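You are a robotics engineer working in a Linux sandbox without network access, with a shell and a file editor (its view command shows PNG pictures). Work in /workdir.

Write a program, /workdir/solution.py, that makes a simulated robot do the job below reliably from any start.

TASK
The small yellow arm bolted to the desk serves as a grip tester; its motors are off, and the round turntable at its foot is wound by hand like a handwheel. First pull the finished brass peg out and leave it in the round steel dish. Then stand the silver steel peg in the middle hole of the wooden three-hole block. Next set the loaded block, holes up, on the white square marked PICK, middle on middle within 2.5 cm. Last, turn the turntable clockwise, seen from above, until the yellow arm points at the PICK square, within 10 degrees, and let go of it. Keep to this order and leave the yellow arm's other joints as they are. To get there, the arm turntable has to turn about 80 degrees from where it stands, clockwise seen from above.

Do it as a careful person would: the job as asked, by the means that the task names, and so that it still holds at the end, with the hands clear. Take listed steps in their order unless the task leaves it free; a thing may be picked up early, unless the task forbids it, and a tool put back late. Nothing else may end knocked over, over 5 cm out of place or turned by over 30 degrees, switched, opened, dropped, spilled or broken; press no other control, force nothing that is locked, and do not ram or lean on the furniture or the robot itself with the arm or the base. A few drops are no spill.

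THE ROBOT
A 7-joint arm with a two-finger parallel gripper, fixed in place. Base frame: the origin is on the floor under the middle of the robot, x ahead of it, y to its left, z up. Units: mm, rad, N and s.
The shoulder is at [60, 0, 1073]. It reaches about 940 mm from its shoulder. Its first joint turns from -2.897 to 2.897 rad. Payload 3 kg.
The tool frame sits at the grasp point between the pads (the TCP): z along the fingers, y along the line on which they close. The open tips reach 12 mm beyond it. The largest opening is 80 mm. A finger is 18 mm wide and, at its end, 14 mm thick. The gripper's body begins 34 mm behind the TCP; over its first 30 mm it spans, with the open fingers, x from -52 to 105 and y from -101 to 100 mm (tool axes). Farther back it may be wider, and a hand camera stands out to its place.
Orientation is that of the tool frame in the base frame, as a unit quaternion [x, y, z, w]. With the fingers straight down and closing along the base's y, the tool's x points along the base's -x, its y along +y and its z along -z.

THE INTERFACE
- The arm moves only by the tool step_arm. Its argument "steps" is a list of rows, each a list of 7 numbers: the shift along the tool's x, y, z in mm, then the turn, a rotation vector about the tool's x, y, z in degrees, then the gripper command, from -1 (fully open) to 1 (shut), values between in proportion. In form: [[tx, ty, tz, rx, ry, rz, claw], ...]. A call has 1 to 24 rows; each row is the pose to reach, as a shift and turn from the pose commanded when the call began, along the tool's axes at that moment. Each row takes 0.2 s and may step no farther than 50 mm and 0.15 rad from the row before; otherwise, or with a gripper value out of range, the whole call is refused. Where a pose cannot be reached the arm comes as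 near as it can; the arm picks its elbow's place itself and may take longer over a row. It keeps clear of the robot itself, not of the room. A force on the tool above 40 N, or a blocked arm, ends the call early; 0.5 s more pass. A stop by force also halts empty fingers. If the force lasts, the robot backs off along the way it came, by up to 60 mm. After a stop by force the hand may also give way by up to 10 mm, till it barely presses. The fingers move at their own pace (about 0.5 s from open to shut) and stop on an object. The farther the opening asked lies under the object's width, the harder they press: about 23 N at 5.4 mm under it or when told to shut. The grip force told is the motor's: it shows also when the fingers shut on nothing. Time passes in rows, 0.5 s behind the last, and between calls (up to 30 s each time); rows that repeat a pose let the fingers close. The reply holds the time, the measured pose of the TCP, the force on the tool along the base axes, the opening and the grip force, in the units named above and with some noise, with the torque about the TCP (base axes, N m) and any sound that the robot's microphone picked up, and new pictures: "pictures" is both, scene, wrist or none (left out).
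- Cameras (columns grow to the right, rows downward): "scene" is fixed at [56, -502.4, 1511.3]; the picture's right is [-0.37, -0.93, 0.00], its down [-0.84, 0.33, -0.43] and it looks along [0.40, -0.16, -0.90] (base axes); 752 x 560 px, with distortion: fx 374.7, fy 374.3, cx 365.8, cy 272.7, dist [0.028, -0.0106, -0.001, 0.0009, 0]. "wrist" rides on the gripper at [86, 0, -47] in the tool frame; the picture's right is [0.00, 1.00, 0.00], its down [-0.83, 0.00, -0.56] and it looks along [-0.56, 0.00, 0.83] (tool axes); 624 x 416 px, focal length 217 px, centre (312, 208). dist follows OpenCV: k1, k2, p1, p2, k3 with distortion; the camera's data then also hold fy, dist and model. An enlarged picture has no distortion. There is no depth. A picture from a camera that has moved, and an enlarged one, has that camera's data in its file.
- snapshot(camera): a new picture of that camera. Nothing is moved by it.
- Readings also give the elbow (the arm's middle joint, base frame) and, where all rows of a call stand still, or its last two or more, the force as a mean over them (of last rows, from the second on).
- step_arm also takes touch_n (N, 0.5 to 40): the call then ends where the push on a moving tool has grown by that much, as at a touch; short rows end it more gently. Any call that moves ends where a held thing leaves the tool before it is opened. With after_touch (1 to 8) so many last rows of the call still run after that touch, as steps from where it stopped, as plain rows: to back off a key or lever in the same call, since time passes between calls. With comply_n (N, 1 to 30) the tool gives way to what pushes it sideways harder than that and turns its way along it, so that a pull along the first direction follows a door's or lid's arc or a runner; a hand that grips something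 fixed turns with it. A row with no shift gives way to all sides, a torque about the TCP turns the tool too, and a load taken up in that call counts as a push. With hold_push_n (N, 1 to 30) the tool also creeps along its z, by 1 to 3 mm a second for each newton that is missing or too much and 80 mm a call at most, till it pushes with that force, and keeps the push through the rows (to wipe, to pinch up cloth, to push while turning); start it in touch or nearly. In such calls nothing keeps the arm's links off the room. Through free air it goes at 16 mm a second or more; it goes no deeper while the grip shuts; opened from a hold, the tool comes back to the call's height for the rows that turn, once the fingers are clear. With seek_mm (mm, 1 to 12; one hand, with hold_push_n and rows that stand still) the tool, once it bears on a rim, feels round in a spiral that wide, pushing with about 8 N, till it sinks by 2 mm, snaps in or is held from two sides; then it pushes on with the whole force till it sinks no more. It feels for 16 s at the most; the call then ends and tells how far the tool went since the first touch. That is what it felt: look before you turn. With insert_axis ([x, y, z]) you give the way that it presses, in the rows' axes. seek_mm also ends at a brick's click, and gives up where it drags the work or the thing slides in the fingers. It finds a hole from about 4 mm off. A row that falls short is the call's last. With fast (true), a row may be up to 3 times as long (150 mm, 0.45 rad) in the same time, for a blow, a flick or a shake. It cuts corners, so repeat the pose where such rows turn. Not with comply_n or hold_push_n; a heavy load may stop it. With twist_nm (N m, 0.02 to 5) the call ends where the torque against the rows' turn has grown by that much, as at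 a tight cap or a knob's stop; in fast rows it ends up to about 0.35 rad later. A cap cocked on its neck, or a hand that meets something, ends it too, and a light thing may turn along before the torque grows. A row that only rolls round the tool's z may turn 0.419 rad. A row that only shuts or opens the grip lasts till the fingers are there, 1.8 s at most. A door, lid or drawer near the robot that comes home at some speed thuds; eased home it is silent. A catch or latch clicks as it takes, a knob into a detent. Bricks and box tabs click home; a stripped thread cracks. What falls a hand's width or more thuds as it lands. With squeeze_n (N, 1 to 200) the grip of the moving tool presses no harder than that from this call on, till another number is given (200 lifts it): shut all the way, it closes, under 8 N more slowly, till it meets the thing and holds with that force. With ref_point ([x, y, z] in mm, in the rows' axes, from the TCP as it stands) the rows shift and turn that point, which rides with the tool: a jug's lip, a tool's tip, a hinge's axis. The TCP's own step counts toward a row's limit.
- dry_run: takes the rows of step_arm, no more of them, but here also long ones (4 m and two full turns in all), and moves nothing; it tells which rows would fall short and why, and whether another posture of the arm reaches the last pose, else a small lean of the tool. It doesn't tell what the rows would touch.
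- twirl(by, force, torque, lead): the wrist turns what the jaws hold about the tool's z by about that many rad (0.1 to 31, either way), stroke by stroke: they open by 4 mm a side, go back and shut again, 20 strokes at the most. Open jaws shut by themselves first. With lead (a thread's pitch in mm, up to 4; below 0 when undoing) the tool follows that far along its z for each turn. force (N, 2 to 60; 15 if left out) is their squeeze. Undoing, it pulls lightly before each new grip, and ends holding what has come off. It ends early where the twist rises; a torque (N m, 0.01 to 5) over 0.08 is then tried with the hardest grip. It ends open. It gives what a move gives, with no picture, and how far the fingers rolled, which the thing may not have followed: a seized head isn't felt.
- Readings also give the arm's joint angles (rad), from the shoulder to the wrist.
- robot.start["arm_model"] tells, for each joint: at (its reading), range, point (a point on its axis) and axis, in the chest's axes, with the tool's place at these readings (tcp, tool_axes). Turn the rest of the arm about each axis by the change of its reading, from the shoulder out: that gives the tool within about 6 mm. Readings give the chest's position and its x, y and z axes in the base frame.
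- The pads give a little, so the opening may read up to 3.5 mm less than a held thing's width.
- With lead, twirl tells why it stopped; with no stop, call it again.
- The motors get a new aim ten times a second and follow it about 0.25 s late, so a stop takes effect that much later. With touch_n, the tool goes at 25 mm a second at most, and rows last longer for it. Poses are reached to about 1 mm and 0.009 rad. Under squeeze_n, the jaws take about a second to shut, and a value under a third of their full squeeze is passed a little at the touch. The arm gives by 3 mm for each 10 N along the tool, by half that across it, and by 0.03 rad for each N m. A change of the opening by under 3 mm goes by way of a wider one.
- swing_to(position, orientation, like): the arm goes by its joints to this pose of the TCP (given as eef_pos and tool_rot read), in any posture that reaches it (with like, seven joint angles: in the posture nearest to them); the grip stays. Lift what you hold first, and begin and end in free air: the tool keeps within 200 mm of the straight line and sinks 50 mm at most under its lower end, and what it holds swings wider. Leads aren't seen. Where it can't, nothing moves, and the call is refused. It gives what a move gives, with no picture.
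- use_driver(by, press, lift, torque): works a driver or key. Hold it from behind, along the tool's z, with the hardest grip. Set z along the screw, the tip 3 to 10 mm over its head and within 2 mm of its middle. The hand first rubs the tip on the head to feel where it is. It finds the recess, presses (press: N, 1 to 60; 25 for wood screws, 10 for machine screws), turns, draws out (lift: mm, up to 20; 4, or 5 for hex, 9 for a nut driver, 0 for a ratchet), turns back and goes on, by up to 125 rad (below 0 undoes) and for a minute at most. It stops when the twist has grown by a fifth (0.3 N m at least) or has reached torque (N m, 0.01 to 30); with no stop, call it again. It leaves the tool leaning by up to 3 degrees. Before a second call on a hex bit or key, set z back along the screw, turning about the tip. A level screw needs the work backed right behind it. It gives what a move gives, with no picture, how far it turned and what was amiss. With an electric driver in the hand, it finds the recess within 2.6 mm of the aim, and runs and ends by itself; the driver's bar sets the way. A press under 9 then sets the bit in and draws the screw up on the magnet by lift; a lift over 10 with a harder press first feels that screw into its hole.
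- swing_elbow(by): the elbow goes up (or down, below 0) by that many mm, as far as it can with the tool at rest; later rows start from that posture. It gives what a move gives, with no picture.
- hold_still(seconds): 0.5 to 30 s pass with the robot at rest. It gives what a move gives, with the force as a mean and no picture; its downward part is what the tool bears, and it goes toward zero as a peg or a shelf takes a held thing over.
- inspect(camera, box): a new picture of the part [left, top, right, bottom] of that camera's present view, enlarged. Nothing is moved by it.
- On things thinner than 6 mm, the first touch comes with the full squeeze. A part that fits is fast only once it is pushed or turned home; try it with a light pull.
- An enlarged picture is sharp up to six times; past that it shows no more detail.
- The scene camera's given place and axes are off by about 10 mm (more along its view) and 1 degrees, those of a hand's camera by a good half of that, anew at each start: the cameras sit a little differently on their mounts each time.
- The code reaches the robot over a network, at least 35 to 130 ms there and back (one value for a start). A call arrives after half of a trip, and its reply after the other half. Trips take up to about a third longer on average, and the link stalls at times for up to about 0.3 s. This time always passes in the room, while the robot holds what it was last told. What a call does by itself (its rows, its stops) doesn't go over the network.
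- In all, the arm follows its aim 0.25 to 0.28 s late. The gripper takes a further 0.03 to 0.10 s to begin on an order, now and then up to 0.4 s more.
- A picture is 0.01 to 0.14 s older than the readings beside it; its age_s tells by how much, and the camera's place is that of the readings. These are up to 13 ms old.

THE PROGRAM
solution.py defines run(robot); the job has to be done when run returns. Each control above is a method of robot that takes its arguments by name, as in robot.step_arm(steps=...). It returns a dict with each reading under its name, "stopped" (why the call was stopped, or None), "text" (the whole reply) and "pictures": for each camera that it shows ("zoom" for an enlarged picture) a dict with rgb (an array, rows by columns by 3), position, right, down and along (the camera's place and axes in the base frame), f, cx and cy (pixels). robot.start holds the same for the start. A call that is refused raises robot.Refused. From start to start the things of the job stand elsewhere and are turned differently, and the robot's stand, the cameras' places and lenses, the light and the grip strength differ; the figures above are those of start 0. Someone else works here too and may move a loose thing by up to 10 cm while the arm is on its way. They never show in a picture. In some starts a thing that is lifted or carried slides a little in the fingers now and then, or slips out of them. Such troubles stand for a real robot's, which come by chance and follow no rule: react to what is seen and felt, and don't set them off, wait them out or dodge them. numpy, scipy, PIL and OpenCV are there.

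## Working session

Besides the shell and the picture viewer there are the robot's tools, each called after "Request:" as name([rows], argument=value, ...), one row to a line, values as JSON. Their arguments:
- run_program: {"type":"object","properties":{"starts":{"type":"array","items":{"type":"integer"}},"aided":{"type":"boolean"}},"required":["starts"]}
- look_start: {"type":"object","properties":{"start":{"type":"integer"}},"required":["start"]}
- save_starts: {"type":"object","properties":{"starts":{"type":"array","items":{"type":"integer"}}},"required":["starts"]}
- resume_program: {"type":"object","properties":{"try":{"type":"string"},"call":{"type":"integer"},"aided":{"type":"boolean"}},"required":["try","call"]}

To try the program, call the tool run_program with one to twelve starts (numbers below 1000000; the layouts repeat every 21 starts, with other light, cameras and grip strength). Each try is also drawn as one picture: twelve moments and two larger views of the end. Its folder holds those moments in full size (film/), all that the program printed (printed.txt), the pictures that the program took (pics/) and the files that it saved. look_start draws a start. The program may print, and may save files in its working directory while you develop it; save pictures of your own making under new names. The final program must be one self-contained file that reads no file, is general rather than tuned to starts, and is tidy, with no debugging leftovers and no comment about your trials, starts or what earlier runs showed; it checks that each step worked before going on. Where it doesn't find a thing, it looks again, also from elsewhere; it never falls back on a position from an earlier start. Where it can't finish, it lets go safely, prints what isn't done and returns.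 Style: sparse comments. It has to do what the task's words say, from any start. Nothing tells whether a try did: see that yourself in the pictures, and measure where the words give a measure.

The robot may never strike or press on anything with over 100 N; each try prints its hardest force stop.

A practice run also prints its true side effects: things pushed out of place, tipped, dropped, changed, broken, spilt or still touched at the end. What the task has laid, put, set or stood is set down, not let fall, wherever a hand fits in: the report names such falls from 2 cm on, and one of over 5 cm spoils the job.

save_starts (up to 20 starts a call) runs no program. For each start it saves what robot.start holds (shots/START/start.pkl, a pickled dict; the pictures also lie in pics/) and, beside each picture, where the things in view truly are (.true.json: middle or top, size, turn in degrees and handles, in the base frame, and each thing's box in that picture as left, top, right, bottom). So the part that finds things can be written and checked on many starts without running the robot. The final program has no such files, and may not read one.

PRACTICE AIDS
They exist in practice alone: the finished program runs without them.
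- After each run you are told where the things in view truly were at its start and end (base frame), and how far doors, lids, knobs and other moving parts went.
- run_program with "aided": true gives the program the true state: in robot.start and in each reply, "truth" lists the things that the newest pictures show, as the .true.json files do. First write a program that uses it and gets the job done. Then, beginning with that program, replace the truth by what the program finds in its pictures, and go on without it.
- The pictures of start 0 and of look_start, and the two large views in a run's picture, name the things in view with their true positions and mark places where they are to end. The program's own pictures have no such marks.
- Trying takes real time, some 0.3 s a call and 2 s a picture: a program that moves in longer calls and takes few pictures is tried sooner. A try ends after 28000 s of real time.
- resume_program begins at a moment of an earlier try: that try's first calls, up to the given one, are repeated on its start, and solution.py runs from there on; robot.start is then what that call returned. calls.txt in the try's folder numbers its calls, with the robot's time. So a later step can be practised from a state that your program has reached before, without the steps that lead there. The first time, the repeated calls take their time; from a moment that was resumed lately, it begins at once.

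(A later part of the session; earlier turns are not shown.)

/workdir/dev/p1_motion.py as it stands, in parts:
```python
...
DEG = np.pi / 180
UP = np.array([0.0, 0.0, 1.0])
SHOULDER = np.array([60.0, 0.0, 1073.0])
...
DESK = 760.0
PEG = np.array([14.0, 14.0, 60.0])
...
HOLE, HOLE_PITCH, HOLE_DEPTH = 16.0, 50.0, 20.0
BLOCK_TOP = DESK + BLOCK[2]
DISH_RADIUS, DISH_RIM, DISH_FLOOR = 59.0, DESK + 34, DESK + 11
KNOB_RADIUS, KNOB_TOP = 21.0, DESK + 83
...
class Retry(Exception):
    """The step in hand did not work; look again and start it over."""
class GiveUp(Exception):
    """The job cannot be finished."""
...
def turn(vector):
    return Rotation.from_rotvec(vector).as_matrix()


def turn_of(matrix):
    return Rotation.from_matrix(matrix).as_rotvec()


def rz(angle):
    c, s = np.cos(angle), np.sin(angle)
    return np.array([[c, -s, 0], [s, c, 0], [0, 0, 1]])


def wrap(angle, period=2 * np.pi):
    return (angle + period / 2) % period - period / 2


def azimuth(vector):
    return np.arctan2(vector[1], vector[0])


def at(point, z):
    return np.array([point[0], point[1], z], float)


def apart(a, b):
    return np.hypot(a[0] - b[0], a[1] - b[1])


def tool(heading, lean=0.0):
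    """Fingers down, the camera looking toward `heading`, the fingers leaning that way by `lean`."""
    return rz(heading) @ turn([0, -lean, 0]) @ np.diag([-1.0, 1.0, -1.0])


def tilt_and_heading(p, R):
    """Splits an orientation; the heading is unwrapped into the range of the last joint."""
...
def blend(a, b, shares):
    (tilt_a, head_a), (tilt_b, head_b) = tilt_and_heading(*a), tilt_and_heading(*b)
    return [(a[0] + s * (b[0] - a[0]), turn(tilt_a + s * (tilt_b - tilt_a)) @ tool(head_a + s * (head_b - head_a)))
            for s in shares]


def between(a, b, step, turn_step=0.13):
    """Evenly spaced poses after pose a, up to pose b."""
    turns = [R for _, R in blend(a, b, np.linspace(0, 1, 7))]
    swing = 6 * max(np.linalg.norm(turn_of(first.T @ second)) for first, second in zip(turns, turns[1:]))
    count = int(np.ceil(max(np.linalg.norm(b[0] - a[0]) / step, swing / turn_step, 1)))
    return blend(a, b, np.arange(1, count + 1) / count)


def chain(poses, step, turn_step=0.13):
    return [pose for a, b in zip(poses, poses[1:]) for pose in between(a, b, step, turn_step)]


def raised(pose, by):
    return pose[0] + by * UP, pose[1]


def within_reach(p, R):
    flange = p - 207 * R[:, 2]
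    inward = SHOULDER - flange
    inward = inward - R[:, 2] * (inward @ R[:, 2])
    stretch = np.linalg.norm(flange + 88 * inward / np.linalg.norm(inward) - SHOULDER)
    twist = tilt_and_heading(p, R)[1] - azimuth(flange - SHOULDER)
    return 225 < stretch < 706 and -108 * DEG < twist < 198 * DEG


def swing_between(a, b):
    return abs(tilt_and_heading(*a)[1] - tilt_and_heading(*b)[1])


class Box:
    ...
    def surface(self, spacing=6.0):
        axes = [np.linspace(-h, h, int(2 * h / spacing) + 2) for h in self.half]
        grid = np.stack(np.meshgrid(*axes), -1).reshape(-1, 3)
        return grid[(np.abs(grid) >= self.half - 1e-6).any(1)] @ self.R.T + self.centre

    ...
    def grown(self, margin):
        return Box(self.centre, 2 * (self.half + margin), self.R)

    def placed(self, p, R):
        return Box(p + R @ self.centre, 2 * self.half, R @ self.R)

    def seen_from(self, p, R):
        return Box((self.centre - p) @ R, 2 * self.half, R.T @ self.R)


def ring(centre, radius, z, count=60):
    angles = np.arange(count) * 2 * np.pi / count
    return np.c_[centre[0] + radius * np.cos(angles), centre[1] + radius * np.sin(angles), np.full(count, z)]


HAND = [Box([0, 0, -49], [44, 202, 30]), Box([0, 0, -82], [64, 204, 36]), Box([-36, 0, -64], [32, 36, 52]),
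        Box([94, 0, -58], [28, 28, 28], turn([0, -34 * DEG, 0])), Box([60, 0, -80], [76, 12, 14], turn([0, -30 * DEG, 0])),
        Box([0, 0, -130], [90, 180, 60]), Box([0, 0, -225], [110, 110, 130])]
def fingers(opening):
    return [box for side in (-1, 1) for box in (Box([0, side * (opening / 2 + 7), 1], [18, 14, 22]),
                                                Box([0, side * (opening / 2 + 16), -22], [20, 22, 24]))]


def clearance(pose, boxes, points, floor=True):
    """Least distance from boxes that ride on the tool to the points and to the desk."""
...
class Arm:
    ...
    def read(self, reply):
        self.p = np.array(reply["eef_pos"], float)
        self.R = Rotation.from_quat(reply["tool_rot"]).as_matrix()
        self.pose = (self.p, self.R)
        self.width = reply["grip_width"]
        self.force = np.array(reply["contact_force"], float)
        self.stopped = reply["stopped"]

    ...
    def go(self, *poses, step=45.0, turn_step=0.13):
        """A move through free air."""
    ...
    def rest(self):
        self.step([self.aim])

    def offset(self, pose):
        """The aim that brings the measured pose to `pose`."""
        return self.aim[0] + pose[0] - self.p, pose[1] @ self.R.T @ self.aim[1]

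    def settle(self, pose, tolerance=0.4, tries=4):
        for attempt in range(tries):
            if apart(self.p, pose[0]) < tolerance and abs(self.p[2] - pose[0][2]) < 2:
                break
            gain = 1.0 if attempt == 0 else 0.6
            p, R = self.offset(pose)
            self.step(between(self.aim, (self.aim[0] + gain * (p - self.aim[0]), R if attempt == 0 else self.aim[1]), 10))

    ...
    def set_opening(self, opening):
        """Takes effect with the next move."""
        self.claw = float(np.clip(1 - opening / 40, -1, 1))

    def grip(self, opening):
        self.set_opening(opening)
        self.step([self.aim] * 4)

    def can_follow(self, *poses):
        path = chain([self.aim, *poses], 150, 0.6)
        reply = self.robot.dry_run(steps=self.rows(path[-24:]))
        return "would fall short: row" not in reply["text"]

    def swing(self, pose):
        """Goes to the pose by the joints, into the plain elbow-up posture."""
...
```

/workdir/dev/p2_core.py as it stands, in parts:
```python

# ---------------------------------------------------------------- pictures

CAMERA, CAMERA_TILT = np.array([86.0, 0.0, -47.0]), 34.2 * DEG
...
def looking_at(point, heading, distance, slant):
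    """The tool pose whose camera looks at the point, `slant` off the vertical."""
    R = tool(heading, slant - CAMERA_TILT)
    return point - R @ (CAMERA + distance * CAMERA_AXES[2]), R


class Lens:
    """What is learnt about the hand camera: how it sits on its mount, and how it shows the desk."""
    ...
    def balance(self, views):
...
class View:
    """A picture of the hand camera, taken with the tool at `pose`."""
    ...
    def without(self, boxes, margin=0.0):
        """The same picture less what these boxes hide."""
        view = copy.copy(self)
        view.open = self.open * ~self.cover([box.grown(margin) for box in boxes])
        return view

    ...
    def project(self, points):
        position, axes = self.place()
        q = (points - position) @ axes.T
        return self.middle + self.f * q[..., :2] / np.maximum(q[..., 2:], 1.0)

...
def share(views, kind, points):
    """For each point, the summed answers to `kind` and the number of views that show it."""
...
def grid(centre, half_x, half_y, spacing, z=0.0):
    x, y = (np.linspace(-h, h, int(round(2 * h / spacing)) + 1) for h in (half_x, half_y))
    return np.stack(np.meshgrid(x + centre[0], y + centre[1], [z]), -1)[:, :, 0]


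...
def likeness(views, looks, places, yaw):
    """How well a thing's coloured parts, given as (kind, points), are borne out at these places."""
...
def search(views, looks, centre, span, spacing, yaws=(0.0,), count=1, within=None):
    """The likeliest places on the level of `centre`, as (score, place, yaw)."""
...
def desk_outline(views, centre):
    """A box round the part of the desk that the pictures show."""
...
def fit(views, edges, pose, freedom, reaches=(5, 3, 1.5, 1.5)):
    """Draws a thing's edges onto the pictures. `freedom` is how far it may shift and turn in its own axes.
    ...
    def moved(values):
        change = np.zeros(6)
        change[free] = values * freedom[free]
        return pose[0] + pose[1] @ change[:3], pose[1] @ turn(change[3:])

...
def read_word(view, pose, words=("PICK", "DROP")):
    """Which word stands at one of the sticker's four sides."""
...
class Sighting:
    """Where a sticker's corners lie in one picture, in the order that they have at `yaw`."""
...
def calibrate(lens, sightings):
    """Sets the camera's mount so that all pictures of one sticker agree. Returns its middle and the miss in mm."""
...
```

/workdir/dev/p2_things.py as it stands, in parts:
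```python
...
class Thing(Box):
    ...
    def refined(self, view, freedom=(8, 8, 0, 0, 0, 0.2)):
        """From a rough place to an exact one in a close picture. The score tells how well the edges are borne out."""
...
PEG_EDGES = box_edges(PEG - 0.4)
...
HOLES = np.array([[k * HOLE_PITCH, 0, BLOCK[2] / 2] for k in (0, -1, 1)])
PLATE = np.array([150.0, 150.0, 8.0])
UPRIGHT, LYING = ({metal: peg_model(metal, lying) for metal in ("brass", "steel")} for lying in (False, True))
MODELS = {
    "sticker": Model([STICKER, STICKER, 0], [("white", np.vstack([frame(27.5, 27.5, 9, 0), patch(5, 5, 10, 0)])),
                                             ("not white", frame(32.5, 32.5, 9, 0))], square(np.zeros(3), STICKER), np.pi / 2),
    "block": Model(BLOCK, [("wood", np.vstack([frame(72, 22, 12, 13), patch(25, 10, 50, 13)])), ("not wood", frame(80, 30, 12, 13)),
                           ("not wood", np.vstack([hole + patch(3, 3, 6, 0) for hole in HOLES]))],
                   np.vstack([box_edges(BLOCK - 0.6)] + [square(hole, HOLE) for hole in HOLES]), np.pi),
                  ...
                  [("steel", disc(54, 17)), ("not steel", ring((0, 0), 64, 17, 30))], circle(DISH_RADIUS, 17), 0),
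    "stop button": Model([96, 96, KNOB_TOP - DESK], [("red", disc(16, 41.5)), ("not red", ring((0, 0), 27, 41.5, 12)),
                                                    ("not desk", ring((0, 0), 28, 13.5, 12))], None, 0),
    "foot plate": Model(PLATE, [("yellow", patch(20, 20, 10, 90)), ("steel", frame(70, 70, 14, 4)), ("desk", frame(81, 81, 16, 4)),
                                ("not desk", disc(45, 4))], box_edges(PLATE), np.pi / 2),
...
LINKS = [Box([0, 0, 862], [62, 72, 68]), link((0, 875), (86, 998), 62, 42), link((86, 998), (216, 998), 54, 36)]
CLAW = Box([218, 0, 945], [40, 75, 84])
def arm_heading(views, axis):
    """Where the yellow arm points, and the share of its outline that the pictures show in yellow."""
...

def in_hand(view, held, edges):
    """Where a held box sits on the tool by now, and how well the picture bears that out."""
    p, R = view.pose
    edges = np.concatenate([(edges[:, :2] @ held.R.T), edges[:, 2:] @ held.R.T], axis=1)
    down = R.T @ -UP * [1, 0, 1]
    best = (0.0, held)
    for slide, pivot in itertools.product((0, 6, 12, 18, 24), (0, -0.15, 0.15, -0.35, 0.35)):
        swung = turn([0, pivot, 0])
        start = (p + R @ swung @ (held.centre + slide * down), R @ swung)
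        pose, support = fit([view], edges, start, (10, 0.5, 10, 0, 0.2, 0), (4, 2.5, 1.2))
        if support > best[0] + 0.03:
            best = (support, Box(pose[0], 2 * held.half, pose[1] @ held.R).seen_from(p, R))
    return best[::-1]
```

View /tmp/a.png

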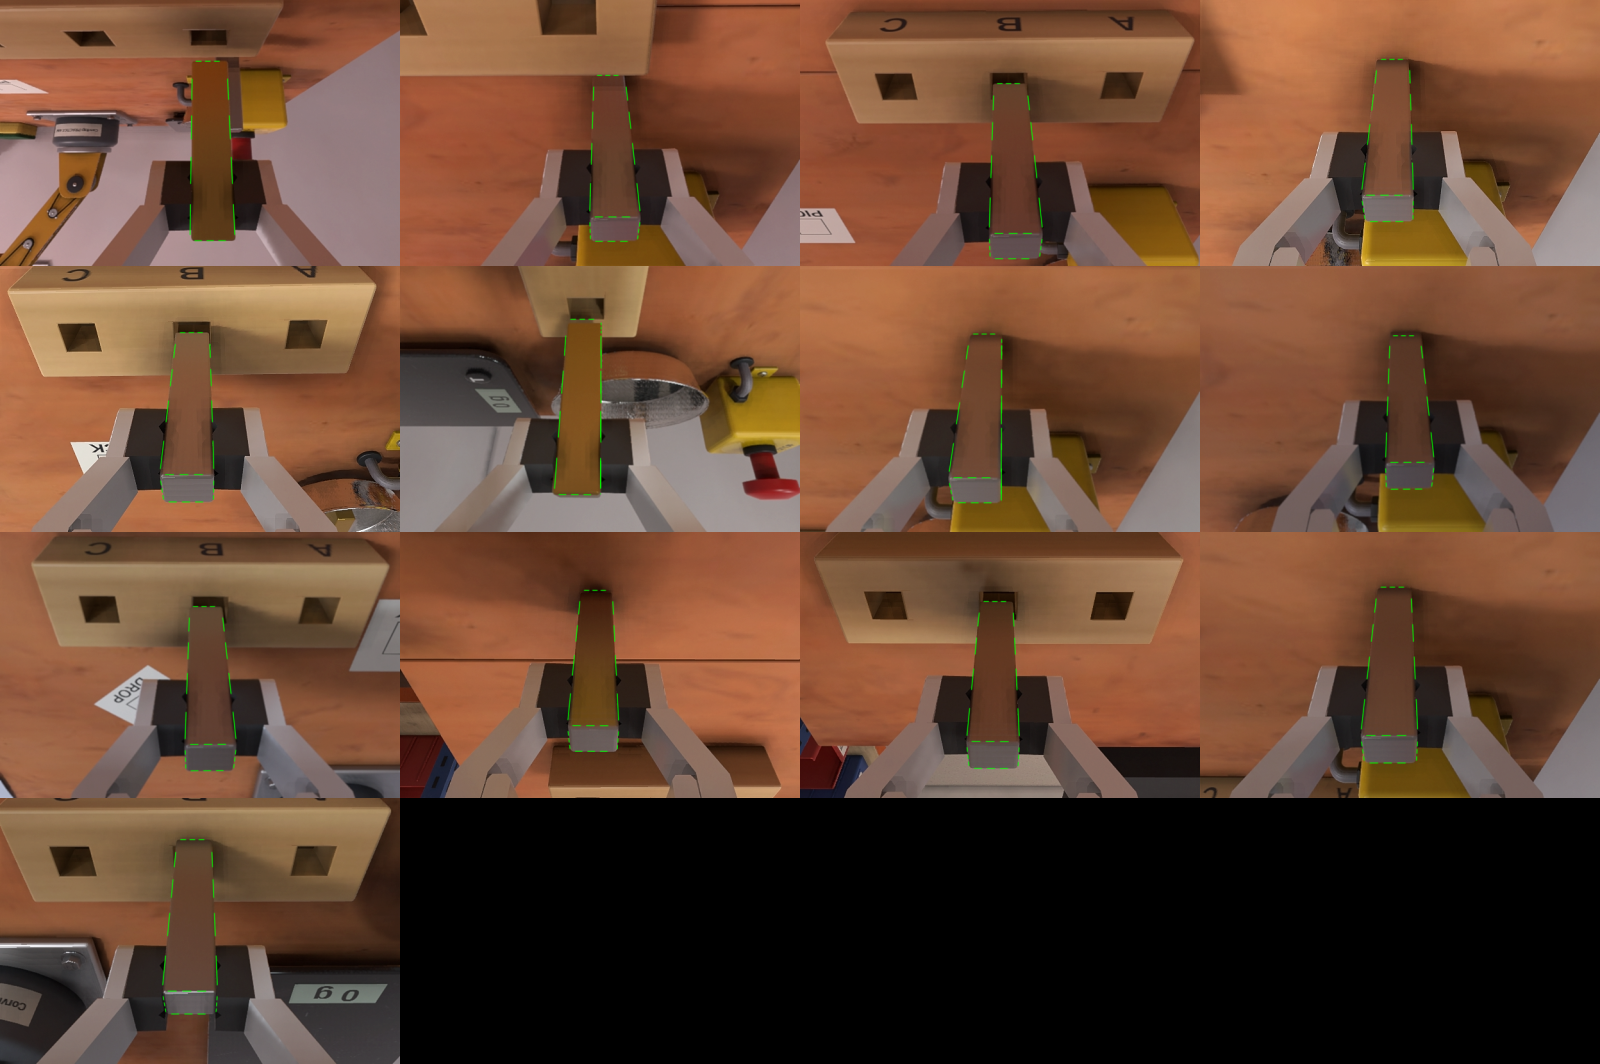

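```bash
cd /workdir/dev; python3 - <<'E'
s=open('p2_things.py').read()
a=s.index("def in_hand(")
s=s[:a]+'''def in_hand(view, held, edges):
    """Where a held box sits on the tool by now, and how well the picture bears that out."""
    p, R = view.pose
    edges = edges @ held.R.T
    down = R.T @ -UP * [1, 0, 1]

    def trial(slide, pivot, freedom, reaches):
        swung = R @ turn([0, pivot, 0])
        pose, support = fit([view], edges, (p + swung @ (held.centre + slide * down), swung), freedom, reaches)
        return Box(pose[0], 2 * held.half, pose[1] @ held.R).seen_from(p, R), support

    best = trial(0, 0, (0.5, 0.7, 0, 0, 0, 0), (1.5, 1.2))
    if best[1] < 0.93:
        for slide, pivot in itertools.product((0, 6, 12, 18, 24), (0, -0.15, 0.15, -0.35, 0.35)):
            other = trial(slide, pivot, (10, 0.7, 10, 0, 0.1, 0), (4, 2.5, 1.2))
            if other[1] > best[1] + 0.05:
                best = other
    return best
'''
open('p2_things.py','w').write(s)
E
cat > p3_bench.py <<'E'


# ---------------------------------------------------------------- the bench

# Views of the PICK square: heading from the robot's own, distance, slant.
WIDE_VIEWS = ((0, 470, 28), (-80, 450, 30), (90, 440, 30))
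NEAR_VIEWS = ((180, 180, 30), (90, 180, 30), (0, 180, 30))
LOOSE = ("block", "dish", "brass", "steel")


class Eye:
    def __init__(self, robot, arm):
        self.robot, self.arm, self.lens = robot, arm, Lens()
        self.wide = View(robot.start["pictures"]["wrist"], self.lens, arm.pose)
        self.blur = 6.0

    def snapshot(self):
        self.arm.rest()
        self.wide = View(self.robot.snapshot(camera="wrist")["pictures"]["wrist"], self.lens, self.arm.pose)
        return self.wide

    def zoom(self, *boxes):
        self.arm.rest()
        corners = [box.grown(14).seen_from(*self.arm.pose).placed(*self.wide.pose).corners() for box in boxes]
        size = np.array(self.wide.open.shape[::-1])
        pixels = self.wide.project(np.vstack(corners)).clip(0, size)
        half = size / 2 * np.clip((np.ptp(pixels, axis=0) / size).max(), 1 / 6, 1)
        middle = ((pixels.min(0) + pixels.max(0)) / 2).clip(half, size - half)
        reply = self.robot.inspect(camera="wrist", box=[int(round(v)) for v in (*(middle - half), *(middle + half))])
        return View(reply["pictures"]["zoom"], self.lens, self.arm.pose)


def crowding(gap):
    return 4 * max(0, 14 - gap) + 20 * max(0, 4 - gap)


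class Bench:
    """Where things are on the desk, and how the hand gets about among them."""

    def __init__(self, robot):
        self.arm = Arm(robot)
        self.eye = Eye(robot, self.arm)
        self.things, self.guesses, self.clutter = {}, {}, np.zeros((0, 3))
        self.holding = self.held = self.pick = self.desk = self.heading = None
        self.surveys, self.failures = 0, []

    # Room

    def load(self):
        return [self.held] if self.holding else []

    def yellow_arm(self):
        foot = at(self.things["foot plate"].centre, 0), rz(self.heading)
        return [box.placed(*foot) for box in LINKS + [CLAW]]

    def obstacles(self, *skip):
        points = [self.clutter]
        for name, thing in self.things.items():
            if name in skip or name == self.holding or (self.holding == "block" and self.hole_of(name) is not None):
                continue
            if name == "dish":
                points += [ring(thing.centre, DISH_RADIUS - 6 * k, DISH_RIM - 14 * k) for k in range(3)]
            elif name == "stop button":
                points += [ring(thing.centre, radius, KNOB_TOP - drop, 36) for radius, drop in
                           ((7, 0), (KNOB_RADIUS, 0), (KNOB_RADIUS, 14), (34, 28), (48, 28), (48, 44), (48, 60))]
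            else:
                points.append(thing.surface(10 if name == "foot plate" else 6))
        if self.heading is not None:
            points += [box.grown(5).surface(12) for box in self.yellow_arm()]
            points += [ring(self.things["foot plate"].centre, 56, DESK + z) for z in (20, 36, 52, 66)]
        return np.vstack(points)

    def hole_of(self, name):
        """Which hole a peg stands in; 0 is the middle one."""
        peg, block = self.things.get(name), self.things.get("block")
        if peg is None or block is None or peg.model is not UPRIGHT.get(name):
            return None
        return next((k for k, hole in enumerate(HOLES) if apart(block.centre + block.R @ hole, peg.centre) < 12), None)

    def route(self, goal):
        """The lowest way to a pose that keeps the hand and its load off everything."""
        start, points = self.arm.aim, self.obstacles()
        boxes = HAND + fingers(self.arm.width) + fingers(40 * (1 - self.arm.claw)) * (not self.holding) + self.load()
        sag = [Box(box.centre - 12 * goal[1][2], 2 * box.half, box.R) for box in self.load()]
        middle = blend(start, goal, [0.5])[0]
        side = np.cross(UP, goal[0] - start[0]) / max(apart(goal[0], start[0]), 1e-6)
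        ways = sorted(itertools.product((0, 10, 20, 35, 50, 70, 100, 140, 200, 280), (0, -70, 70, -140, 140, -220, 220)),
                      key=lambda way: way[0] + 0.2 * abs(way[1]))
        ends = [clearance(pose, boxes, points) - 1 for pose in (start, goal)]
        for margin in (10 if self.holding else 20, 6, 2):
            for rise, detour in ways:
                z = max(start[0][2], goal[0][2]) + rise
                via = [(at(start[0], z), start[1]), (at(middle[0] + detour * side, z), middle[1]), (at(goal[0], z), goal[1])]
                across = chain(via, 20, 0.15)
                if margin > 2 and not all(within_reach(*pose) for pose in across[:-1]):
                    continue
                if all(clearance(pose, boxes + sag, points) >= margin for pose in via + across) and all(
                        clearance(pose, boxes, points) >= min(margin, least)
                        for least, end, top in zip(ends, (start, goal), via[::2]) for pose in between(end, top, 20)):
                    return [pose for pose, last in zip(via, [start] + via) if not same(pose, last)] + [goal] * (not same(goal, via[2]))
        return None

    def choose(self, options, hover=0.0):
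        """The cheapest of the (cost, pose, ...) options that the arm can get to from `hover` above."""
        def cost(option):
            failed = sum(np.linalg.norm(option[1][0] - p) < 8 and np.linalg.norm(turn_of(option[1][1].T @ R)) < 0.15
                         for p, R in self.failures)
            return option[0] + 3 * swing_between(self.arm.pose, option[1]) + 25 * failed

        for option in sorted(options, key=cost)[:12]:
            way = self.route(raised(option[1], hover))
            if way is not None and self.arm.can_follow(*way, option[1]):
                return option
        raise Retry("no way to get there")

    def travel(self, goal):
        way = self.route(goal)
        if way is None:
            raise Retry("no way to get there")
        self.arm.go(*way, goal, step=30 if self.holding else 45)

    # Looking

    def past_hand(self, view):
        return view.without([box.placed(*view.pose) for box in fingers(self.arm.width) + HAND[:1] + self.load()], self.eye.blur)

    def sticker_in(self, guess):
        view = self.past_hand(self.eye.zoom(guess.grown(12)))
        found = MODELS["sticker"].search([view], guess.centre, DESK, 24)
        return view, (found or [guess])[0].refined(view, (10, 10, 20, 0.1, 0.1, 0.2))

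    def find_pick(self):
        arm, first = self.arm, azimuth(self.arm.p - SHOULDER)
        arm.set_opening(80)
        views, bearing, tried = [], first, []
        while len(tried) < 9:
            pose = at(SHOULDER + rz(bearing) @ [470, 0, 0], 1130), tool(bearing, -10 * DEG)
            self.circle_to(pose) if tried else arm.swing(pose)
            tried.append(bearing)
            views.append(self.past_hand(self.eye.snapshot()))
            self.eye.lens.balance(views)
            for guess in MODELS["sticker"].search(views[-1:], arm.p, DESK, 700, 4):
                view, sticker = self.sticker_in(guess)
                if sticker.score > 0.6 and read_word(view, (sticker.centre, sticker.R)) == "PICK":
                    return sticker
            desk = desk_outline(views, arm.p)
            toward = azimuth(desk.centre - SHOULDER) if desk else first
            bearing = min((b for b in np.arange(-150, 151, 10) * DEG if min(abs(b - t) for t in tried) > 28 * DEG),
                          key=lambda b: abs(b - toward), default=first)
        raise GiveUp("the PICK square cannot be found")

    def circle_to(self, pose):
        bearings = np.linspace(azimuth(self.arm.p - SHOULDER), azimuth(pose[0] - SHOULDER), 6)[1:-1]
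        far = abs(bearings[-1] - bearings[0]) > 0.3
        self.arm.go(*[(at(SHOULDER + rz(b) @ [470, 0, 0], 1130), tool(b, -10 * DEG)) for b in bearings if far], pose)

    def view_of_pick(self, heading, distance, slant):
        return looking_at(self.pick.centre, azimuth(self.pick.centre - SHOULDER) + heading * DEG, distance, slant * DEG)

    def begin(self):
        """Finds the PICK square, sets the camera right by it and takes stock of the desk."""
        self.pick, sightings, views = self.find_pick(), [], []

        def sight():
            view, sticker = self.sticker_in(Thing(MODELS["sticker"], at(self.pick.centre, DESK), azimuth(self.pick.R[:, 0])))
            if sticker.score > 0.6:
                sightings.append(Sighting(view, sticker, azimuth(self.pick.R[:, 0])))
                self.pick, miss = calibrate(self.eye.lens, sightings)
                if miss > 0.6 and len(sightings) > 2:
                    self.pick, miss = calibrate(self.eye.lens, sightings[:-1])
                    sightings.pop()

        for viewpoint in WIDE_VIEWS:
            self.circle_to(self.view_of_pick(*viewpoint)) if not views else self.arm.go(self.view_of_pick(*viewpoint))
            views.append(self.eye.snapshot())
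            sight()
        self.eye.lens.balance(views)
        self.take_stock(views)
        for viewpoint in NEAR_VIEWS:
            if self.visit(self.view_of_pick(*viewpoint)):
                sight()
        self.eye.blur = 2.5
        self.take_stock(views)

    def visit(self, pose):
        way = within_reach(*pose) and clearance(pose, HAND + fingers(80) + self.load(), self.obstacles()) > 10 and self.route(pose)
        if not way or not self.arm.can_follow(*way):
            return False
        self.arm.go(*way, step=30 if self.holding else 45)
        return True

    def survey(self):
        """Looks at the desk from three sides, other ones each time, and finds everything anew."""
        self.surveys += 1
        shift = (0, 25, -20, 45)[self.surveys % 4]
        if not self.holding:
            self.arm.set_opening(80)
        views = [self.eye.snapshot() for heading, distance, slant in WIDE_VIEWS
                 if any(self.visit(self.view_of_pick(heading + s, distance, slant)) for s in (shift, 0))]
        self.take_stock(views or [self.eye.snapshot()])

    def take_stock(self, pictures):
        views = [self.past_hand(view) for view in pictures]
        self.desk = self.desk or desk_outline(views, self.pick.centre)
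        if "foot plate" not in self.things:
            plates = MODELS["foot plate"].search(views, self.pick.centre, DESK, 480, 3, self.desk)
            if not plates:
                return
            self.things["foot plate"] = max(plates, key=lambda plate: plate.score + 0.3 * fit(
                views, plate.model.edges, (plate.centre, plate.R), (5, 5, 0, 0, 0, 0.1))[1])
        self.heading = arm_heading(views, self.things["foot plate"].centre)[0]
        views = [view.without(self.yellow_arm(), 4) for view in views]
        for name in ("stop button",) + LOOSE:
            if name != self.holding:
                self.guesses[name] = self.find(name, views, self.pick.centre, 480)
                self.things.update({name: guess for guess in self.guesses[name][:1]})
        cells = grid(self.pick.centre, 520, 520, 5, DESK + 14)
        views = [view.without(self.things.values(), 3) for view in views]
        (bare, seen), white = share(views, "desk", cells), share(views, "white", cells)[0]
        taken = (seen - bare - white > 0.66 * seen) & (self.desk.grown(-20).distance(cells) < 0)
        self.clutter = cells[ndimage.binary_opening(taken, np.ones((2, 2)))] + 11 * UP

    def find(self, name, views, centre, span):
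        """The likeliest places of a thing, best first."""
        if name in MODELS:
            return [thing for thing in MODELS[name].search(views, centre, DESK, span, 2, self.desk.grown(30)) if thing.score > 0.3]
        supports = [(self.things[key], floor) for key, floor in (("block", BLOCK_TOP), ("dish", DISH_FLOOR), ("foot plate", DESK + PLATE[2]))
                    if key in self.things and key != self.holding and (name == "brass" or key == "block")]
        others = [thing for key, thing in self.things.items() if key not in ("brass", "steel", self.holding)]
        found = [thing for model in (UPRIGHT[name], LYING[name]) for thing in model.search(views, centre, DESK, span, 4, self.desk)
                 if all(other.distance(at(thing.centre, other.centre[2])) > -2 for other in others)]
        for support, floor in supports:
            if apart(support.centre, centre) < span + 75:
                room = Box(support.centre, 2 * support.half + [0, 0, 200], support.R)
                found += LYING[name].search(views, support.centre, floor, 75, 1, room)
                if floor == DISH_FLOOR:
                    found += UPRIGHT[name].search(views, support.centre, floor, 45, 1)
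                if floor == BLOCK_TOP:
                    for hole in support.centre + HOLES @ support.R.T:
                        found += [Thing(thing.model, at(hole, thing.centre[2]), support.yaw, thing.score + 0.1)
                                  for thing in UPRIGHT[name].search(views, hole, floor - HOLE_DEPTH, 5)]
        return sorted((thing for thing in found if thing.score > 0.3), key=lambda thing: -thing.score)[:4]

    def glance(self):
        """Takes a picture and follows whatever it shows to have been moved."""
        view = self.past_hand(self.eye.snapshot())
        for name in LOOSE:
            if name in self.things and name != self.holding and not (self.holding == "block" and self.hole_of(name) is not None):
                score = self.things[name].likeness([view])
                if score < 0.35:
                    found = self.find(name, [view], self.things[name].centre, 130)
                    if found and found[0].score > 0.55:
                        self.things[name] = found[0]

    def measure(self, name, view=None):
        """Measures a thing from where the hand is; False if the picture does not bear it out."""
        thing = self.things[name]
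        view = self.past_hand(view or self.eye.zoom(thing))
        hiding = [self.things[key] for key in ("brass", "steel") if name in MODELS and key in self.things and key != self.holding]
        found = thing.refined(view.without(hiding, 2))
        if found.score < (0.4 if name in MODELS else 0.6):
            return False
        self.things[name] = found
        return True

    def viewpoints(self, thing):
        points, options = self.obstacles(), []
        target = at(thing.centre, thing.centre[2] + thing.model.height / 4)
        distance = 190 + 0.2 * thing.model.size.max() + 30 * bool(self.holding)
        apart_from_it = points[thing.distance(points) > 8]
        for heading, slant in itertools.product(thing.yaw + np.arange(8) * np.pi / 4, (26, 40)):
            pose = looking_at(target, heading, distance, slant * DEG)
            if within_reach(*pose):
                sight = np.linspace(target, pose[0] + pose[1] @ CAMERA, 14)[1:]
                line_of_sight = np.linalg.norm(apart_from_it[:, None] - sight, axis=2).min(initial=99)
                gap = clearance(pose, HAND + fingers(80) + self.load(), points)
                options.append((crowding(gap - 15) + 2 * max(0, 25 - line_of_sight) + (slant - 26) / 2, pose))
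        return options

    def examine(self, name):
        """A close look at a thing. Where it is not, the desk is searched again."""
        if not self.holding:
            self.arm.set_opening(80)
        for attempt in range(3):
            guesses = [self.things[name]] if name in self.things else []
            guesses += [guess for guess in self.guesses.pop(name, []) if guess is not guesses[0]]
            for guess in guesses[:3]:
                self.things[name] = guess
                for _ in range(2):
                    pose = self.choose(self.viewpoints(self.things[name]))[1]
                    self.travel(pose)
                    self.glance()
                    if self.measure(name):
                        return self.things[name]
                    self.failures.append(pose)
            if name in LOOSE:
                self.things.pop(name, None)
            self.survey()
        raise GiveUp(f"the {NAMES[name]} cannot be found")
E
cat > p4_job.py <<'E'


# ---------------------------------------------------------------- the job

NAMES = {"brass": "brass peg", "steel": "steel peg", "block": "block", "dish": "dish", "foot plate": "turntable"}


def levelled(pose, held, axis):
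    """The tool's orientation after the least turn that makes this axis of the held box vertical."""
    direction = pose[1] @ held.R[:, axis]
    direction = direction * np.sign(direction[2])
    normal = np.cross(direction, UP)
    return turn(normal * np.arctan2(np.linalg.norm(normal), direction[2]) / max(np.linalg.norm(normal), 1e-9)) @ pose[1]


def resting(held, R, spot, floor):
    """The tool pose that has the held box's middle over the spot and its lowest corner on the floor."""
    box = held.placed(np.zeros(3), R)
    return at(spot - box.centre, floor - box.foot()), R


class Job(Bench):
    def room(self, pose, opening, points):
        boxes = HAND + fingers(opening)
        return min([clearance(pose, HAND, points)] + [clearance(raised(pose, h), boxes, points, False) for h in (0, 15, 35)])

    def feel_load(self, view=None):
        """Checks that the load is still there, and notes how it sits in the fingers."""
        if self.arm.width < 2 * self.held.half[1] - 5:
            raise Retry(f"the {NAMES[self.holding]} has left the fingers")
        view = view or self.eye.zoom(self.held.placed(*self.arm.pose).grown(8))
        held, support = in_hand(view, self.held, MODELS["block"].edges if self.holding == "block" else PEG_EDGES)
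        if support > 0.45:
            self.held = held

    def take(self, name, grasps):
        """Picks a thing up. `grasps` gives (cost, pose, opening) options for it as it stands."""
        arm, thing = self.arm, self.examine(name)
        for _ in range(4):
            hover = 62 if name == "block" else 34
            _, pose, opening = self.choose(grasps(thing, self.obstacles(name)), hover)
            arm.set_opening(opening)
            self.travel(raised(pose, hover))
            self.glance()
            planned, thing = thing, self.things[name] if self.measure(name) else self.examine(name)
            twist = wrap(thing.yaw - planned.yaw, thing.model.period)
            if apart(arm.p, pose[0]) < 5 and apart(thing.centre, planned.centre) < 6 and thing.model is planned.model and abs(twist) < 0.3:
                break
        else:
            raise Retry(f"the {NAMES[name]} does not stay put")
        pose = thing.centre + rz(twist) @ (pose[0] - planned.centre), rz(twist) @ pose[1]
        above = raised(pose, 26 if name == "block" else hover)
        arm.go(above, step=20)
        arm.settle(above, 0.6, 2)
        self.failures.append(pose)
        if arm.feel((pose[0][2] - arm.p[2]) * UP, 4, 5):
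            raise Retry(f"the fingers met something on the way to the {NAMES[name]}")
        arm.grip(0)
        if abs(arm.width - 2 * thing.half[1] + 0.5) > 3.5:
            raise Retry(f"the fingers did not get hold of the {NAMES[name]}")
        self.failures.pop()
        held = thing.seen_from(*arm.pose)
        square_on = np.cross(held.R[:, np.abs(held.R[1]).argmax()], [0, 1, 0]) * np.sign(held.R[1, np.abs(held.R[1]).argmax()])
        self.holding, self.held = name, Box(held.centre * [1, 0, 1], 2 * held.half, turn(square_on) @ held.R)
        arm.go(raised(arm.aim, HOLE_DEPTH + 16 if self.hole_of(name) is not None else 22), step=8)
        self.feel_load()

    def bring(self, target, places, hover):
        """Carries the load over its place, looks again, and returns the option (cost, pose, ...) that sets it down."""
        for _ in range(5):
            planned, held = self.things.get(target), self.held
            option = self.choose(places(self.obstacles()), hover)
            self.travel(raised(option[1], hover))
            self.feel_load()
            self.glance()
            if target and not self.measure(target):
                self.examine(target)
            elif np.abs(held.corners() - self.held.corners()).max() < 5 and (not target or (
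                    apart(planned.centre, self.things[target].centre) < 6 and
                    abs(wrap(planned.yaw - self.things[target].yaw, planned.model.period or 0.1)) < 0.15)):
                return option
        raise Retry("the place to set down at does not stay put")

    def put(self, pose, opening):
        """Lowers the load till it touches, lets go and rises."""
        arm = self.arm
        arm.go(raised(pose, min(10, arm.p[2] - pose[0][2])), step=10)
        if not arm.feel((pose[0][2] - 10 - arm.p[2]) * UP, 3, 2):
            raise Retry(f"the {NAMES[self.holding]} found nothing to rest on")
        if arm.p[2] > pose[0][2] + 8:
            self.failures.append(pose)
            raise Retry(f"the {NAMES[self.holding]} met something on the way down")
        self.let_go(opening)

    def let_go(self, opening):
        arm, name = self.arm, self.holding
        box = self.held.placed(*arm.pose)
        if name == "block":
            before = self.things["block"]
            after = Thing(before.model, at(box.centre, before.centre[2]), azimuth(box.R[:, 0]))
            for peg in ("brass", "steel"):
                if self.hole_of(peg) is not None:
                    self.things[peg] = Thing(UPRIGHT[peg], at(after.centre + after.R @ HOLES[self.hole_of(peg)],
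                                                              self.things[peg].centre[2]), after.yaw)
            self.things[name] = after
        elif abs(box.R[2, 2]) > 0.97:
            self.things[name] = Thing(UPRIGHT[name], box.centre, azimuth(box.R[:, 0]))
        else:
            self.things[name] = Thing(LYING[name], at(box.centre, box.foot() + PEG[0] / 2), azimuth(box.R[:, 2]))
        self.guesses.pop(name, None)
        arm.grip(opening)
        self.holding = None
        top = max(self.things[key].corners()[:, 2].max() for key in (name, "steel") if key in self.things and
                  apart(self.things[key].centre, box.centre) < 80)
        back = -arm.R[:, 2] * 30 if arm.R[2, 2] > -0.6 else np.zeros(3)
        arm.go((arm.aim[0] + back, arm.aim[1]), (at(arm.aim[0] + back, max(top + 30, arm.p[2] + 30)), arm.aim[1]), step=15)

    def peg_grasps(self, leans):
        def grasps(peg, points):
            if peg.model.height == PEG[2]:
                poses = [(abs(lean - leans[0]) * 1.5, (peg.centre + (20 if lean else 14) * UP, tool(peg.yaw + k * np.pi / 2, lean * DEG)))
                         for k in range(4) for lean in leans]
            else:
                poses = [(abs(shift), (peg.centre + rz(peg.yaw) @ [shift, 0, 0] + 8 * UP, tool(peg.yaw + k * np.pi)))
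                         for k in range(2) for shift in (0, -12, 12, -20, 20)]
            return [(cost + crowding(self.room(pose, opening, points)) + (32 - opening), pose, opening)
                    for cost, pose in poses for opening in (32, 24) if within_reach(*pose)]
        return grasps

    def set_down(self, axis=None):
        """Leaves the load on a free spot of the desk nearby, with this axis of it upright."""
        opening = 2 * self.held.half[1] + 16

        def places(points):
            upright = axis if axis is not None else 2 if self.holding == "block" else np.abs(self.arm.R[2] @ self.held.R).argmax()
            level, options = levelled(self.arm.pose, self.held, upright), []
            spots = grid(self.arm.p, 200, 200, 25, DESK).reshape(-1, 3)
            free = np.array([np.linalg.norm(points[:, :2] - spot[:2], axis=1).min() for spot in spots])
            costs = 0.05 * np.linalg.norm(spots - self.arm.p, axis=1) + np.maximum(0, self.held.half.max() + 45 - free)
            costs += 999 * (self.desk.grown(-90).distance(spots) > 0) + 30 * (np.linalg.norm(spots - self.pick.centre, axis=1) < 110)
            for index, heading in itertools.product(np.argsort(costs)[:10], np.arange(12) * np.pi / 6):
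                pose = resting(self.held, rz(heading) @ level, spots[index], DESK)
                if within_reach(*pose):
                    gap = min(self.room(pose, opening, points), clearance(pose, [self.held], points, False))
                    options.append((costs[index] + crowding(gap), pose))
            return options

        self.put(self.bring(None, places, 24)[1], opening)

    # The brass peg

    def brass_in_dish(self):
        brass, dish = self.things.get("brass"), self.things.get("dish")
        return brass is not None and dish is not None and apart(brass.centre, dish.centre) < DISH_RADIUS - 12

    def move_brass(self):
        def places(points):
            options = []
            for heading, lean in itertools.product(np.arange(24) * np.pi / 12, (-28, -20, -10, 0, 15, 30)):
                pose = resting(self.held, tool(heading, lean * DEG), self.things["dish"].centre, DISH_FLOOR)
                box = self.held.placed(*pose)
                fall = 0 if abs(box.R[2, 2]) > 0.995 else box.centre[2] - DISH_FLOOR - PEG[0] / 2
                if within_reach(*pose) and fall < 19:
                    options.append((crowding(self.room(pose, 26, points)) + 3 * max(0, fall - 12) + 30 * (fall == 0), pose))
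            return options

        self.examine("dish")
        self.examine("block")
        self.take("brass", self.peg_grasps((36, 30, 20)))
        self.put(self.bring("dish", places, 42)[1], 26)
        self.examine("brass")

    # The steel peg

    def steel_in_block(self):
        return self.hole_of("steel") == 0

    def stand_steel_up(self):
        def grasps(peg, points):
            poses = [(abs(lean - 18) + (18 - shift), (peg.centre - rz(heading) @ [shift, 0, 0] + 8.5 * UP, tool(heading, lean * DEG)))
                     for heading in (peg.yaw, peg.yaw + np.pi) for lean in (24, 18, 12) for shift in (18, 14)]
            return [(cost + crowding(self.room(pose, opening, points)) + (32 - opening), pose, opening)
                    for cost, pose in poses for opening in (32, 24) if within_reach(*pose)]

        self.take("steel", grasps)
        self.set_down(2)

    def over_hole(self, R):
        """The pose nearest to R that has the peg upright and square, its foot at the mouth of the middle hole."""
        block = self.things["block"]
        R = levelled((None, R), self.held, 2)
        R = rz(wrap(block.yaw - azimuth(R @ self.held.R[:, 0]), np.pi / 2)) @ R
        return resting(self.held, R, block.centre, BLOCK_TOP)

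    def move_steel(self):
        def places(points):
            poses = [self.over_hole(rz(k * np.pi / 2) @ self.arm.R) for k in range(4)]
            return [(crowding(self.room(raised(pose, -HOLE_DEPTH), 30, points)), pose) for pose in poses if within_reach(*pose)]

        arm = self.arm
        self.examine("block")
        if self.examine("steel").model is LYING["steel"]:
            return self.stand_steel_up()
        self.take("steel", self.peg_grasps((0,)))
        pose = self.bring("block", places, 24)[1]
        for attempt in range(5):
            arm.go(raised(self.over_hole(pose[1]), 8), step=10)
            view = self.eye.zoom(self.things["block"], self.held.placed(*arm.pose))
            self.feel_load(view)
            if not self.measure("block", view):
                raise Retry("the block is not where it was")
            pose = self.over_hole(pose[1])
            arm.settle(raised(pose, 4), 0.3)
            if not arm.feel((pose[0][2] - 9 - arm.p[2]) * UP, 3, 1.5):
                break
            self.held = Box(self.held.centre + (pose[0][2] - arm.p[2]) * arm.R[2], PEG, self.held.R)
        else:
            raise Retry("the steel peg does not find the hole")
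        arm.feel((pose[0][2] - HOLE_DEPTH - 6 - arm.p[2]) * UP, 4, 2)
        self.let_go(30)
        block = self.things["block"]
        self.things["steel"] = Thing(UPRIGHT["steel"], at(block.centre, BLOCK_TOP - HOLE_DEPTH + PEG[2] / 2), block.yaw)
        self.examine("steel")

    # The block

    def block_on_pick(self):
        return "block" in self.things and apart(self.things["block"].centre, self.pick.centre) < 12

    def move_block(self):
        def grasps(block, points):
            options = []
            for heading, shift, opening in itertools.product((block.yaw, block.yaw + np.pi), (38, 44, 52, 62, -38), (72, 66, 60)):
                pose = at(block.centre + rz(heading) @ [shift, 0, 0], DESK + 17), tool(heading)
                if within_reach(*pose):
                    options.append((crowding(self.room(pose, opening, points)) + (72 - opening + abs(shift)) / 2, pose, opening))
            return options

        def places(points):
            level, options = levelled(self.arm.pose, self.held, 2), []
            for heading in np.arange(24) * np.pi / 12:
                pose = resting(self.held, rz(heading) @ level, self.pick.centre, DESK)
                if within_reach(*pose):
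                    gap = min(self.room(pose, 66, points), clearance(pose, [self.held], points, False))
                    options.append((crowding(gap) + 7 * abs(wrap(heading)), pose))
            return options

        self.take("block", grasps)
        self.put(self.bring(None, places, 20)[1], 66)
        self.examine("block")
        self.examine("steel")

    # The turntable

    def aim_error(self):
        """How far the yellow arm has still to turn clockwise."""
        return wrap(self.heading - azimuth(self.pick.centre - self.things["foot plate"].centre))

    def arm_at_pick(self):
        return self.heading is not None and abs(self.aim_error()) < 7 * DEG

    def stroke(self, angle, lead=0.0, out=0.0):
        """The pose in which the shut fingers bear on the turntable's near cheek, `angle` short of the goal."""
        axis = at(self.things["foot plate"].centre, 0)
        away = azimuth(axis - self.pick.centre)
        yaw, pitch, spin, depth = (np.interp(angle / DEG, (2, 25, 45, 60, 80), values) for values in (
            (-47, -44, -37, -28, -12), (75, 76, 79, 80, 78), (158, 162, 173, 180, 180), (5, 3.5, 2, 1, 0)))
        R = tool(away + yaw * DEG, pitch * DEG) @ rz(spin * DEG)
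        return axis + rz(away + np.pi + angle) @ [32 + lead, -34, DESK + 86] - R @ [0, -14, depth + out], R

    def way_in(self, angle):
        axis = at(self.things["foot plate"].centre, 0)
        away = azimuth(axis - self.pick.centre)
        behind = rz(away + 0.62 * (angle - 80 * DEG))
        yaw = away + np.interp(angle / DEG, (2, 80), (-50, -26)) * DEG
        return [(axis + behind @ [-230, 40, DESK + 210], tool(yaw + 206 * DEG)),
                (axis + behind @ [-190, 40, DESK + 170], tool(yaw, 0.9) @ rz(np.pi)), self.stroke(angle, 8, 50)]

    def wind(self):
        arm = self.arm
        self.examine("foot plate")
        angle = self.aim_error()
        if not 0 < angle < 100 * DEG:
            raise GiveUp("the yellow arm does not stand where it can be wound from")
        way = self.way_in(angle)
        arm.set_opening(0)
        self.travel(way[0])
        arm.go(*way[1:])
        try:
            if arm.feel(self.stroke(angle, 8)[0] - arm.aim[0], 5, 5):
                raise Retry("the fingers met something beside the turntable")
            for angle in np.r_[np.arange(angle + 4 * DEG, 5 * DEG, -6 * DEG), 2 * DEG, 2 * DEG]:
                if not arm.step(between(arm.aim, arm.offset(self.stroke(angle)), 2.5, 0.05)) or np.linalg.norm(arm.force) > 30:
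                    break
        finally:
            arm.step(between(arm.aim, (arm.p + self.stroke(angle, 8)[0] - self.stroke(angle)[0], arm.R), 3))
            arm.go(self.stroke(angle, 8, 50), step=10)
            self.heading += angle - self.aim_error()
            arm.go(*self.way_in(angle)[1::-1])
        self.survey()

    # The whole

    def steps(self):
        return [("the brass peg is not in the dish", self.brass_in_dish, self.move_brass),
                ("the steel peg is not in the middle hole", self.steel_in_block, self.move_steel),
                ("the block is not on the PICK square", self.block_on_pick, self.move_block),
                ("the yellow arm does not point at the PICK square", self.arm_at_pick, self.wind)]

    def free_hand(self):
        arm = self.arm
        if self.holding and arm.width > 2 * self.held.half[1] - 5:
            arm.step(between(arm.aim, raised(arm.aim, 15), 8))
            return self.set_down()
        self.things.pop(self.holding, None)
        self.holding = None
        arm.grip(min(80, max(arm.width + 14, 40 * (1 - arm.claw))))
        arm.step(between(arm.aim, raised(arm.aim, max(0, DESK + 110 - arm.p[2])), 15))

    def do(self):
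        self.begin()
        troubled = False
        for _ in range(20):
            try:
                if troubled:
                    self.free_hand()
                    self.survey()
                troubled = False
                step = next((act for _, done, act in self.steps() if not done()), None)
                if step is None:
                    return
                step()
            except Retry as trouble:
                print(f"Looking again: {trouble}.")
                troubled = True
        raise GiveUp("too many attempts")


def run(robot):
    job = Job(robot)
    try:
        job.do()
        print("Done.")
    except (GiveUp, Retry, robot.Refused) as trouble:
        print(f"Stopped: {trouble}.")
        try:
            job.free_hand()
        except (GiveUp, Retry, robot.Refused):
            job.arm.feel(-150 * UP, 3)
            job.arm.grip(80)
            job.arm.step(between(job.arm.aim, raised(job.arm.aim, 80), 15))
        print("Not done: " + "; ".join(text for text, done, _ in job.steps() if not done()) + ".")
E
python3 - <<'E'
s=open('p1_motion.py').read()
s=s.replace('''def within_reach(''','''def same(a, b):
    return np.linalg.norm(a[0] - b[0]) < 1 and np.abs(a[1] - b[1]).max() < 0.005


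def within_reach(''')
open('p1_motion.py','w').write(s)
E
cat > tail.py <<'E'


# ======== DEV TAIL
import json, time, traceback
LOG=open('log.jsonl','w')
np.set_printoptions(precision=1,suppress=True,linewidth=200)
def log(*a):
    LOG.write(json.dumps(['note','[%d] '%SPY.n+' '.join(str(np.round(x,2)) if isinstance(x,float) else str(x) for x in a)])+'\n'); LOG.flush()
TN={'brass':'brass peg','steel':'steel peg','block':'peg block','dish':'steel parts dish','foot plate':'arm turntable','stop button':'emergency stop knob'}
class Spy:
    def __init__(s,r):
        s.r=r; s.start=r.start; s.Refused=r.Refused; s.T={}; s.n=0; s.take(r.start)
    def take(s,o):
        for t in o.get('truth',[]):
            if t['name']!='test cube':
                old=s.T.get(t['name'])
                s.T[t['name']]=t
                if old and 'centre' in t and t['name'] in('brass peg','steel peg','peg block','steel parts dish') and 'JOB' in globals():
                    h=TN.get(JOB.holding)
                    if np.abs(np.array(t['centre'])-old['centre']).max()>2 and t['name']!=h and not(h=='peg block' and t['name']=='steel peg'): log('MOVED',t['name'],old['centre'],'->',t['centre'],t['yaw'],t['tilt'])
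    def __getattr__(s,name):
        def f(**kw):
            o=getattr(s.r,name)(**kw); s.n+=1
            s.take(o)
            LOG.write(json.dumps([name,s.n,{k:(v if k!='steps' else v[-1]) for k,v in kw.items()},{k:v for k,v in o.items() if k not in('pictures','truth')},{k:v for k,v in s.T.items() if k in list(TN.values())+['pick sticker']}])+'\n'); LOG.flush()
            if o.get('stopped') and 'touch_n' not in kw: log('STOPPED',o['stopped'],o['contact_force'])
            return o
        return f
def err(name,t):
    T=SPY.T.get(TN[name])
    if T is None or t is None: return str(None if t is None else t.centre)
    d=t.centre-T['centre']
    return '%s err %s yaw %.1f sc %.2f'%('lying' if t.model in LYING.values() else '',d[:3 if name in('brass','steel') else 2],wrap(t.yaw/DEG-T.get('yaw',0),(t.model.period or 1e-6)/DEG) if 'yaw' in T else 0,t.score)
def after(name,fn):
    old=getattr(Job,name)
    def f(self,*a,**k):
        t=time.time(); r=old(self,*a,**k); fn(self,r,time.time()-t,*a); return r
    setattr(Job,name,f)
def before(name):
    old=getattr(Job,name)
    def f(self,*a,**k):
        log('>>',name,*[x for x in a if isinstance(x,str)])
        try: return old(self,*a,**k)
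        except Exception as e:
            if not getattr(e,'told',0): log('!!',name,repr(e)); e.told=1
            raise
    setattr(Job,name,f)
for n in('move_brass','move_steel','move_block','wind','survey','set_down','free_hand','stand_steel_up'): before(n)
def stock(j,r,t,*a):
    log('stock %.1fs'%t,'clutter',len(j.clutter),'theta',j.aim_error()/DEG,SPY.T.get('arm turntable',{}).get('now'),'pick',j.pick.centre-SPY.T.get('pick sticker',{}).get('top',0),'mount',j.eye.lens.mount[:3])
    for n,x in j.things.items(): log('    ',n,err(n,x),[round(float(g.score),2) for g in j.guesses.get(n,[])])
    json.dump(dict(clutter=j.clutter.tolist(),obst=j.obstacles().tolist()),open('stock%d.json'%SPY.n,'w'))
after('take_stock',stock)
after('measure',lambda j,r,t,n,*a:log('  measure',n,r,err(n,j.things[n])))
def fl(j,r,t,*a):
    T=SPY.T.get(TN[j.holding]); w=j.held.placed(*j.arm.pose)
    log('  held',j.held.centre,'tilt %.1f'%np.degrees(np.arccos(min(1,abs(w.R[2,2])))),*(('true',(T['centre']-j.arm.p)@j.arm.R,T['tilt']) if T else ()))
after('feel_load',fl)
after('choose',lambda j,r,t,*a:log('  choose %.1fs cost %.0f of %d'%(t,r[0],len(a[0])),r[1][0],'head %.0f tilt %.0f'%(tilt_and_heading(*r[1])[1]/DEG,np.linalg.norm(tilt_and_heading(*r[1])[0])/DEG),*r[2:]) if len(a)>1 or r[0]>20 else None)
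_feel=Arm.feel
def feel(self,shift,*a):
    p=self.p; r=_feel(self,shift,*a); log('  feel',r,shift,'went',self.p-p,'z',self.p[2]); return r
Arm.feel=feel
_run,_Job=run,Job
class Job(_Job):
    def __init__(s,r):
        global JOB
        super().__init__(r); JOB=s
def run(robot):
    global SPY
    SPY=Spy(robot)
    try: _run(SPY)
    except Exception: traceback.print_exc(); log(traceback.format_exc()); print(traceback.format_exc())
    log('END',JOB.arm.p,SPY.T.get('arm turntable',{}).get('now'))
E
cat > build.sh <<'E'
#!/bin/bash
cd /workdir/dev; cat p1_motion.py p2_core.py p2_things.py p3_bench.py p4_job.py > /workdir/solution.py
[ "$1" = dev ] && cat tail.py >> /workdir/solution.py
python3 -m py_compile /workdir/solution.py && wc -l /workdir/solution.py
E
chmod +x build.sh; ./build.sh dev
```

```text
1393 /workdir/solution.py
```

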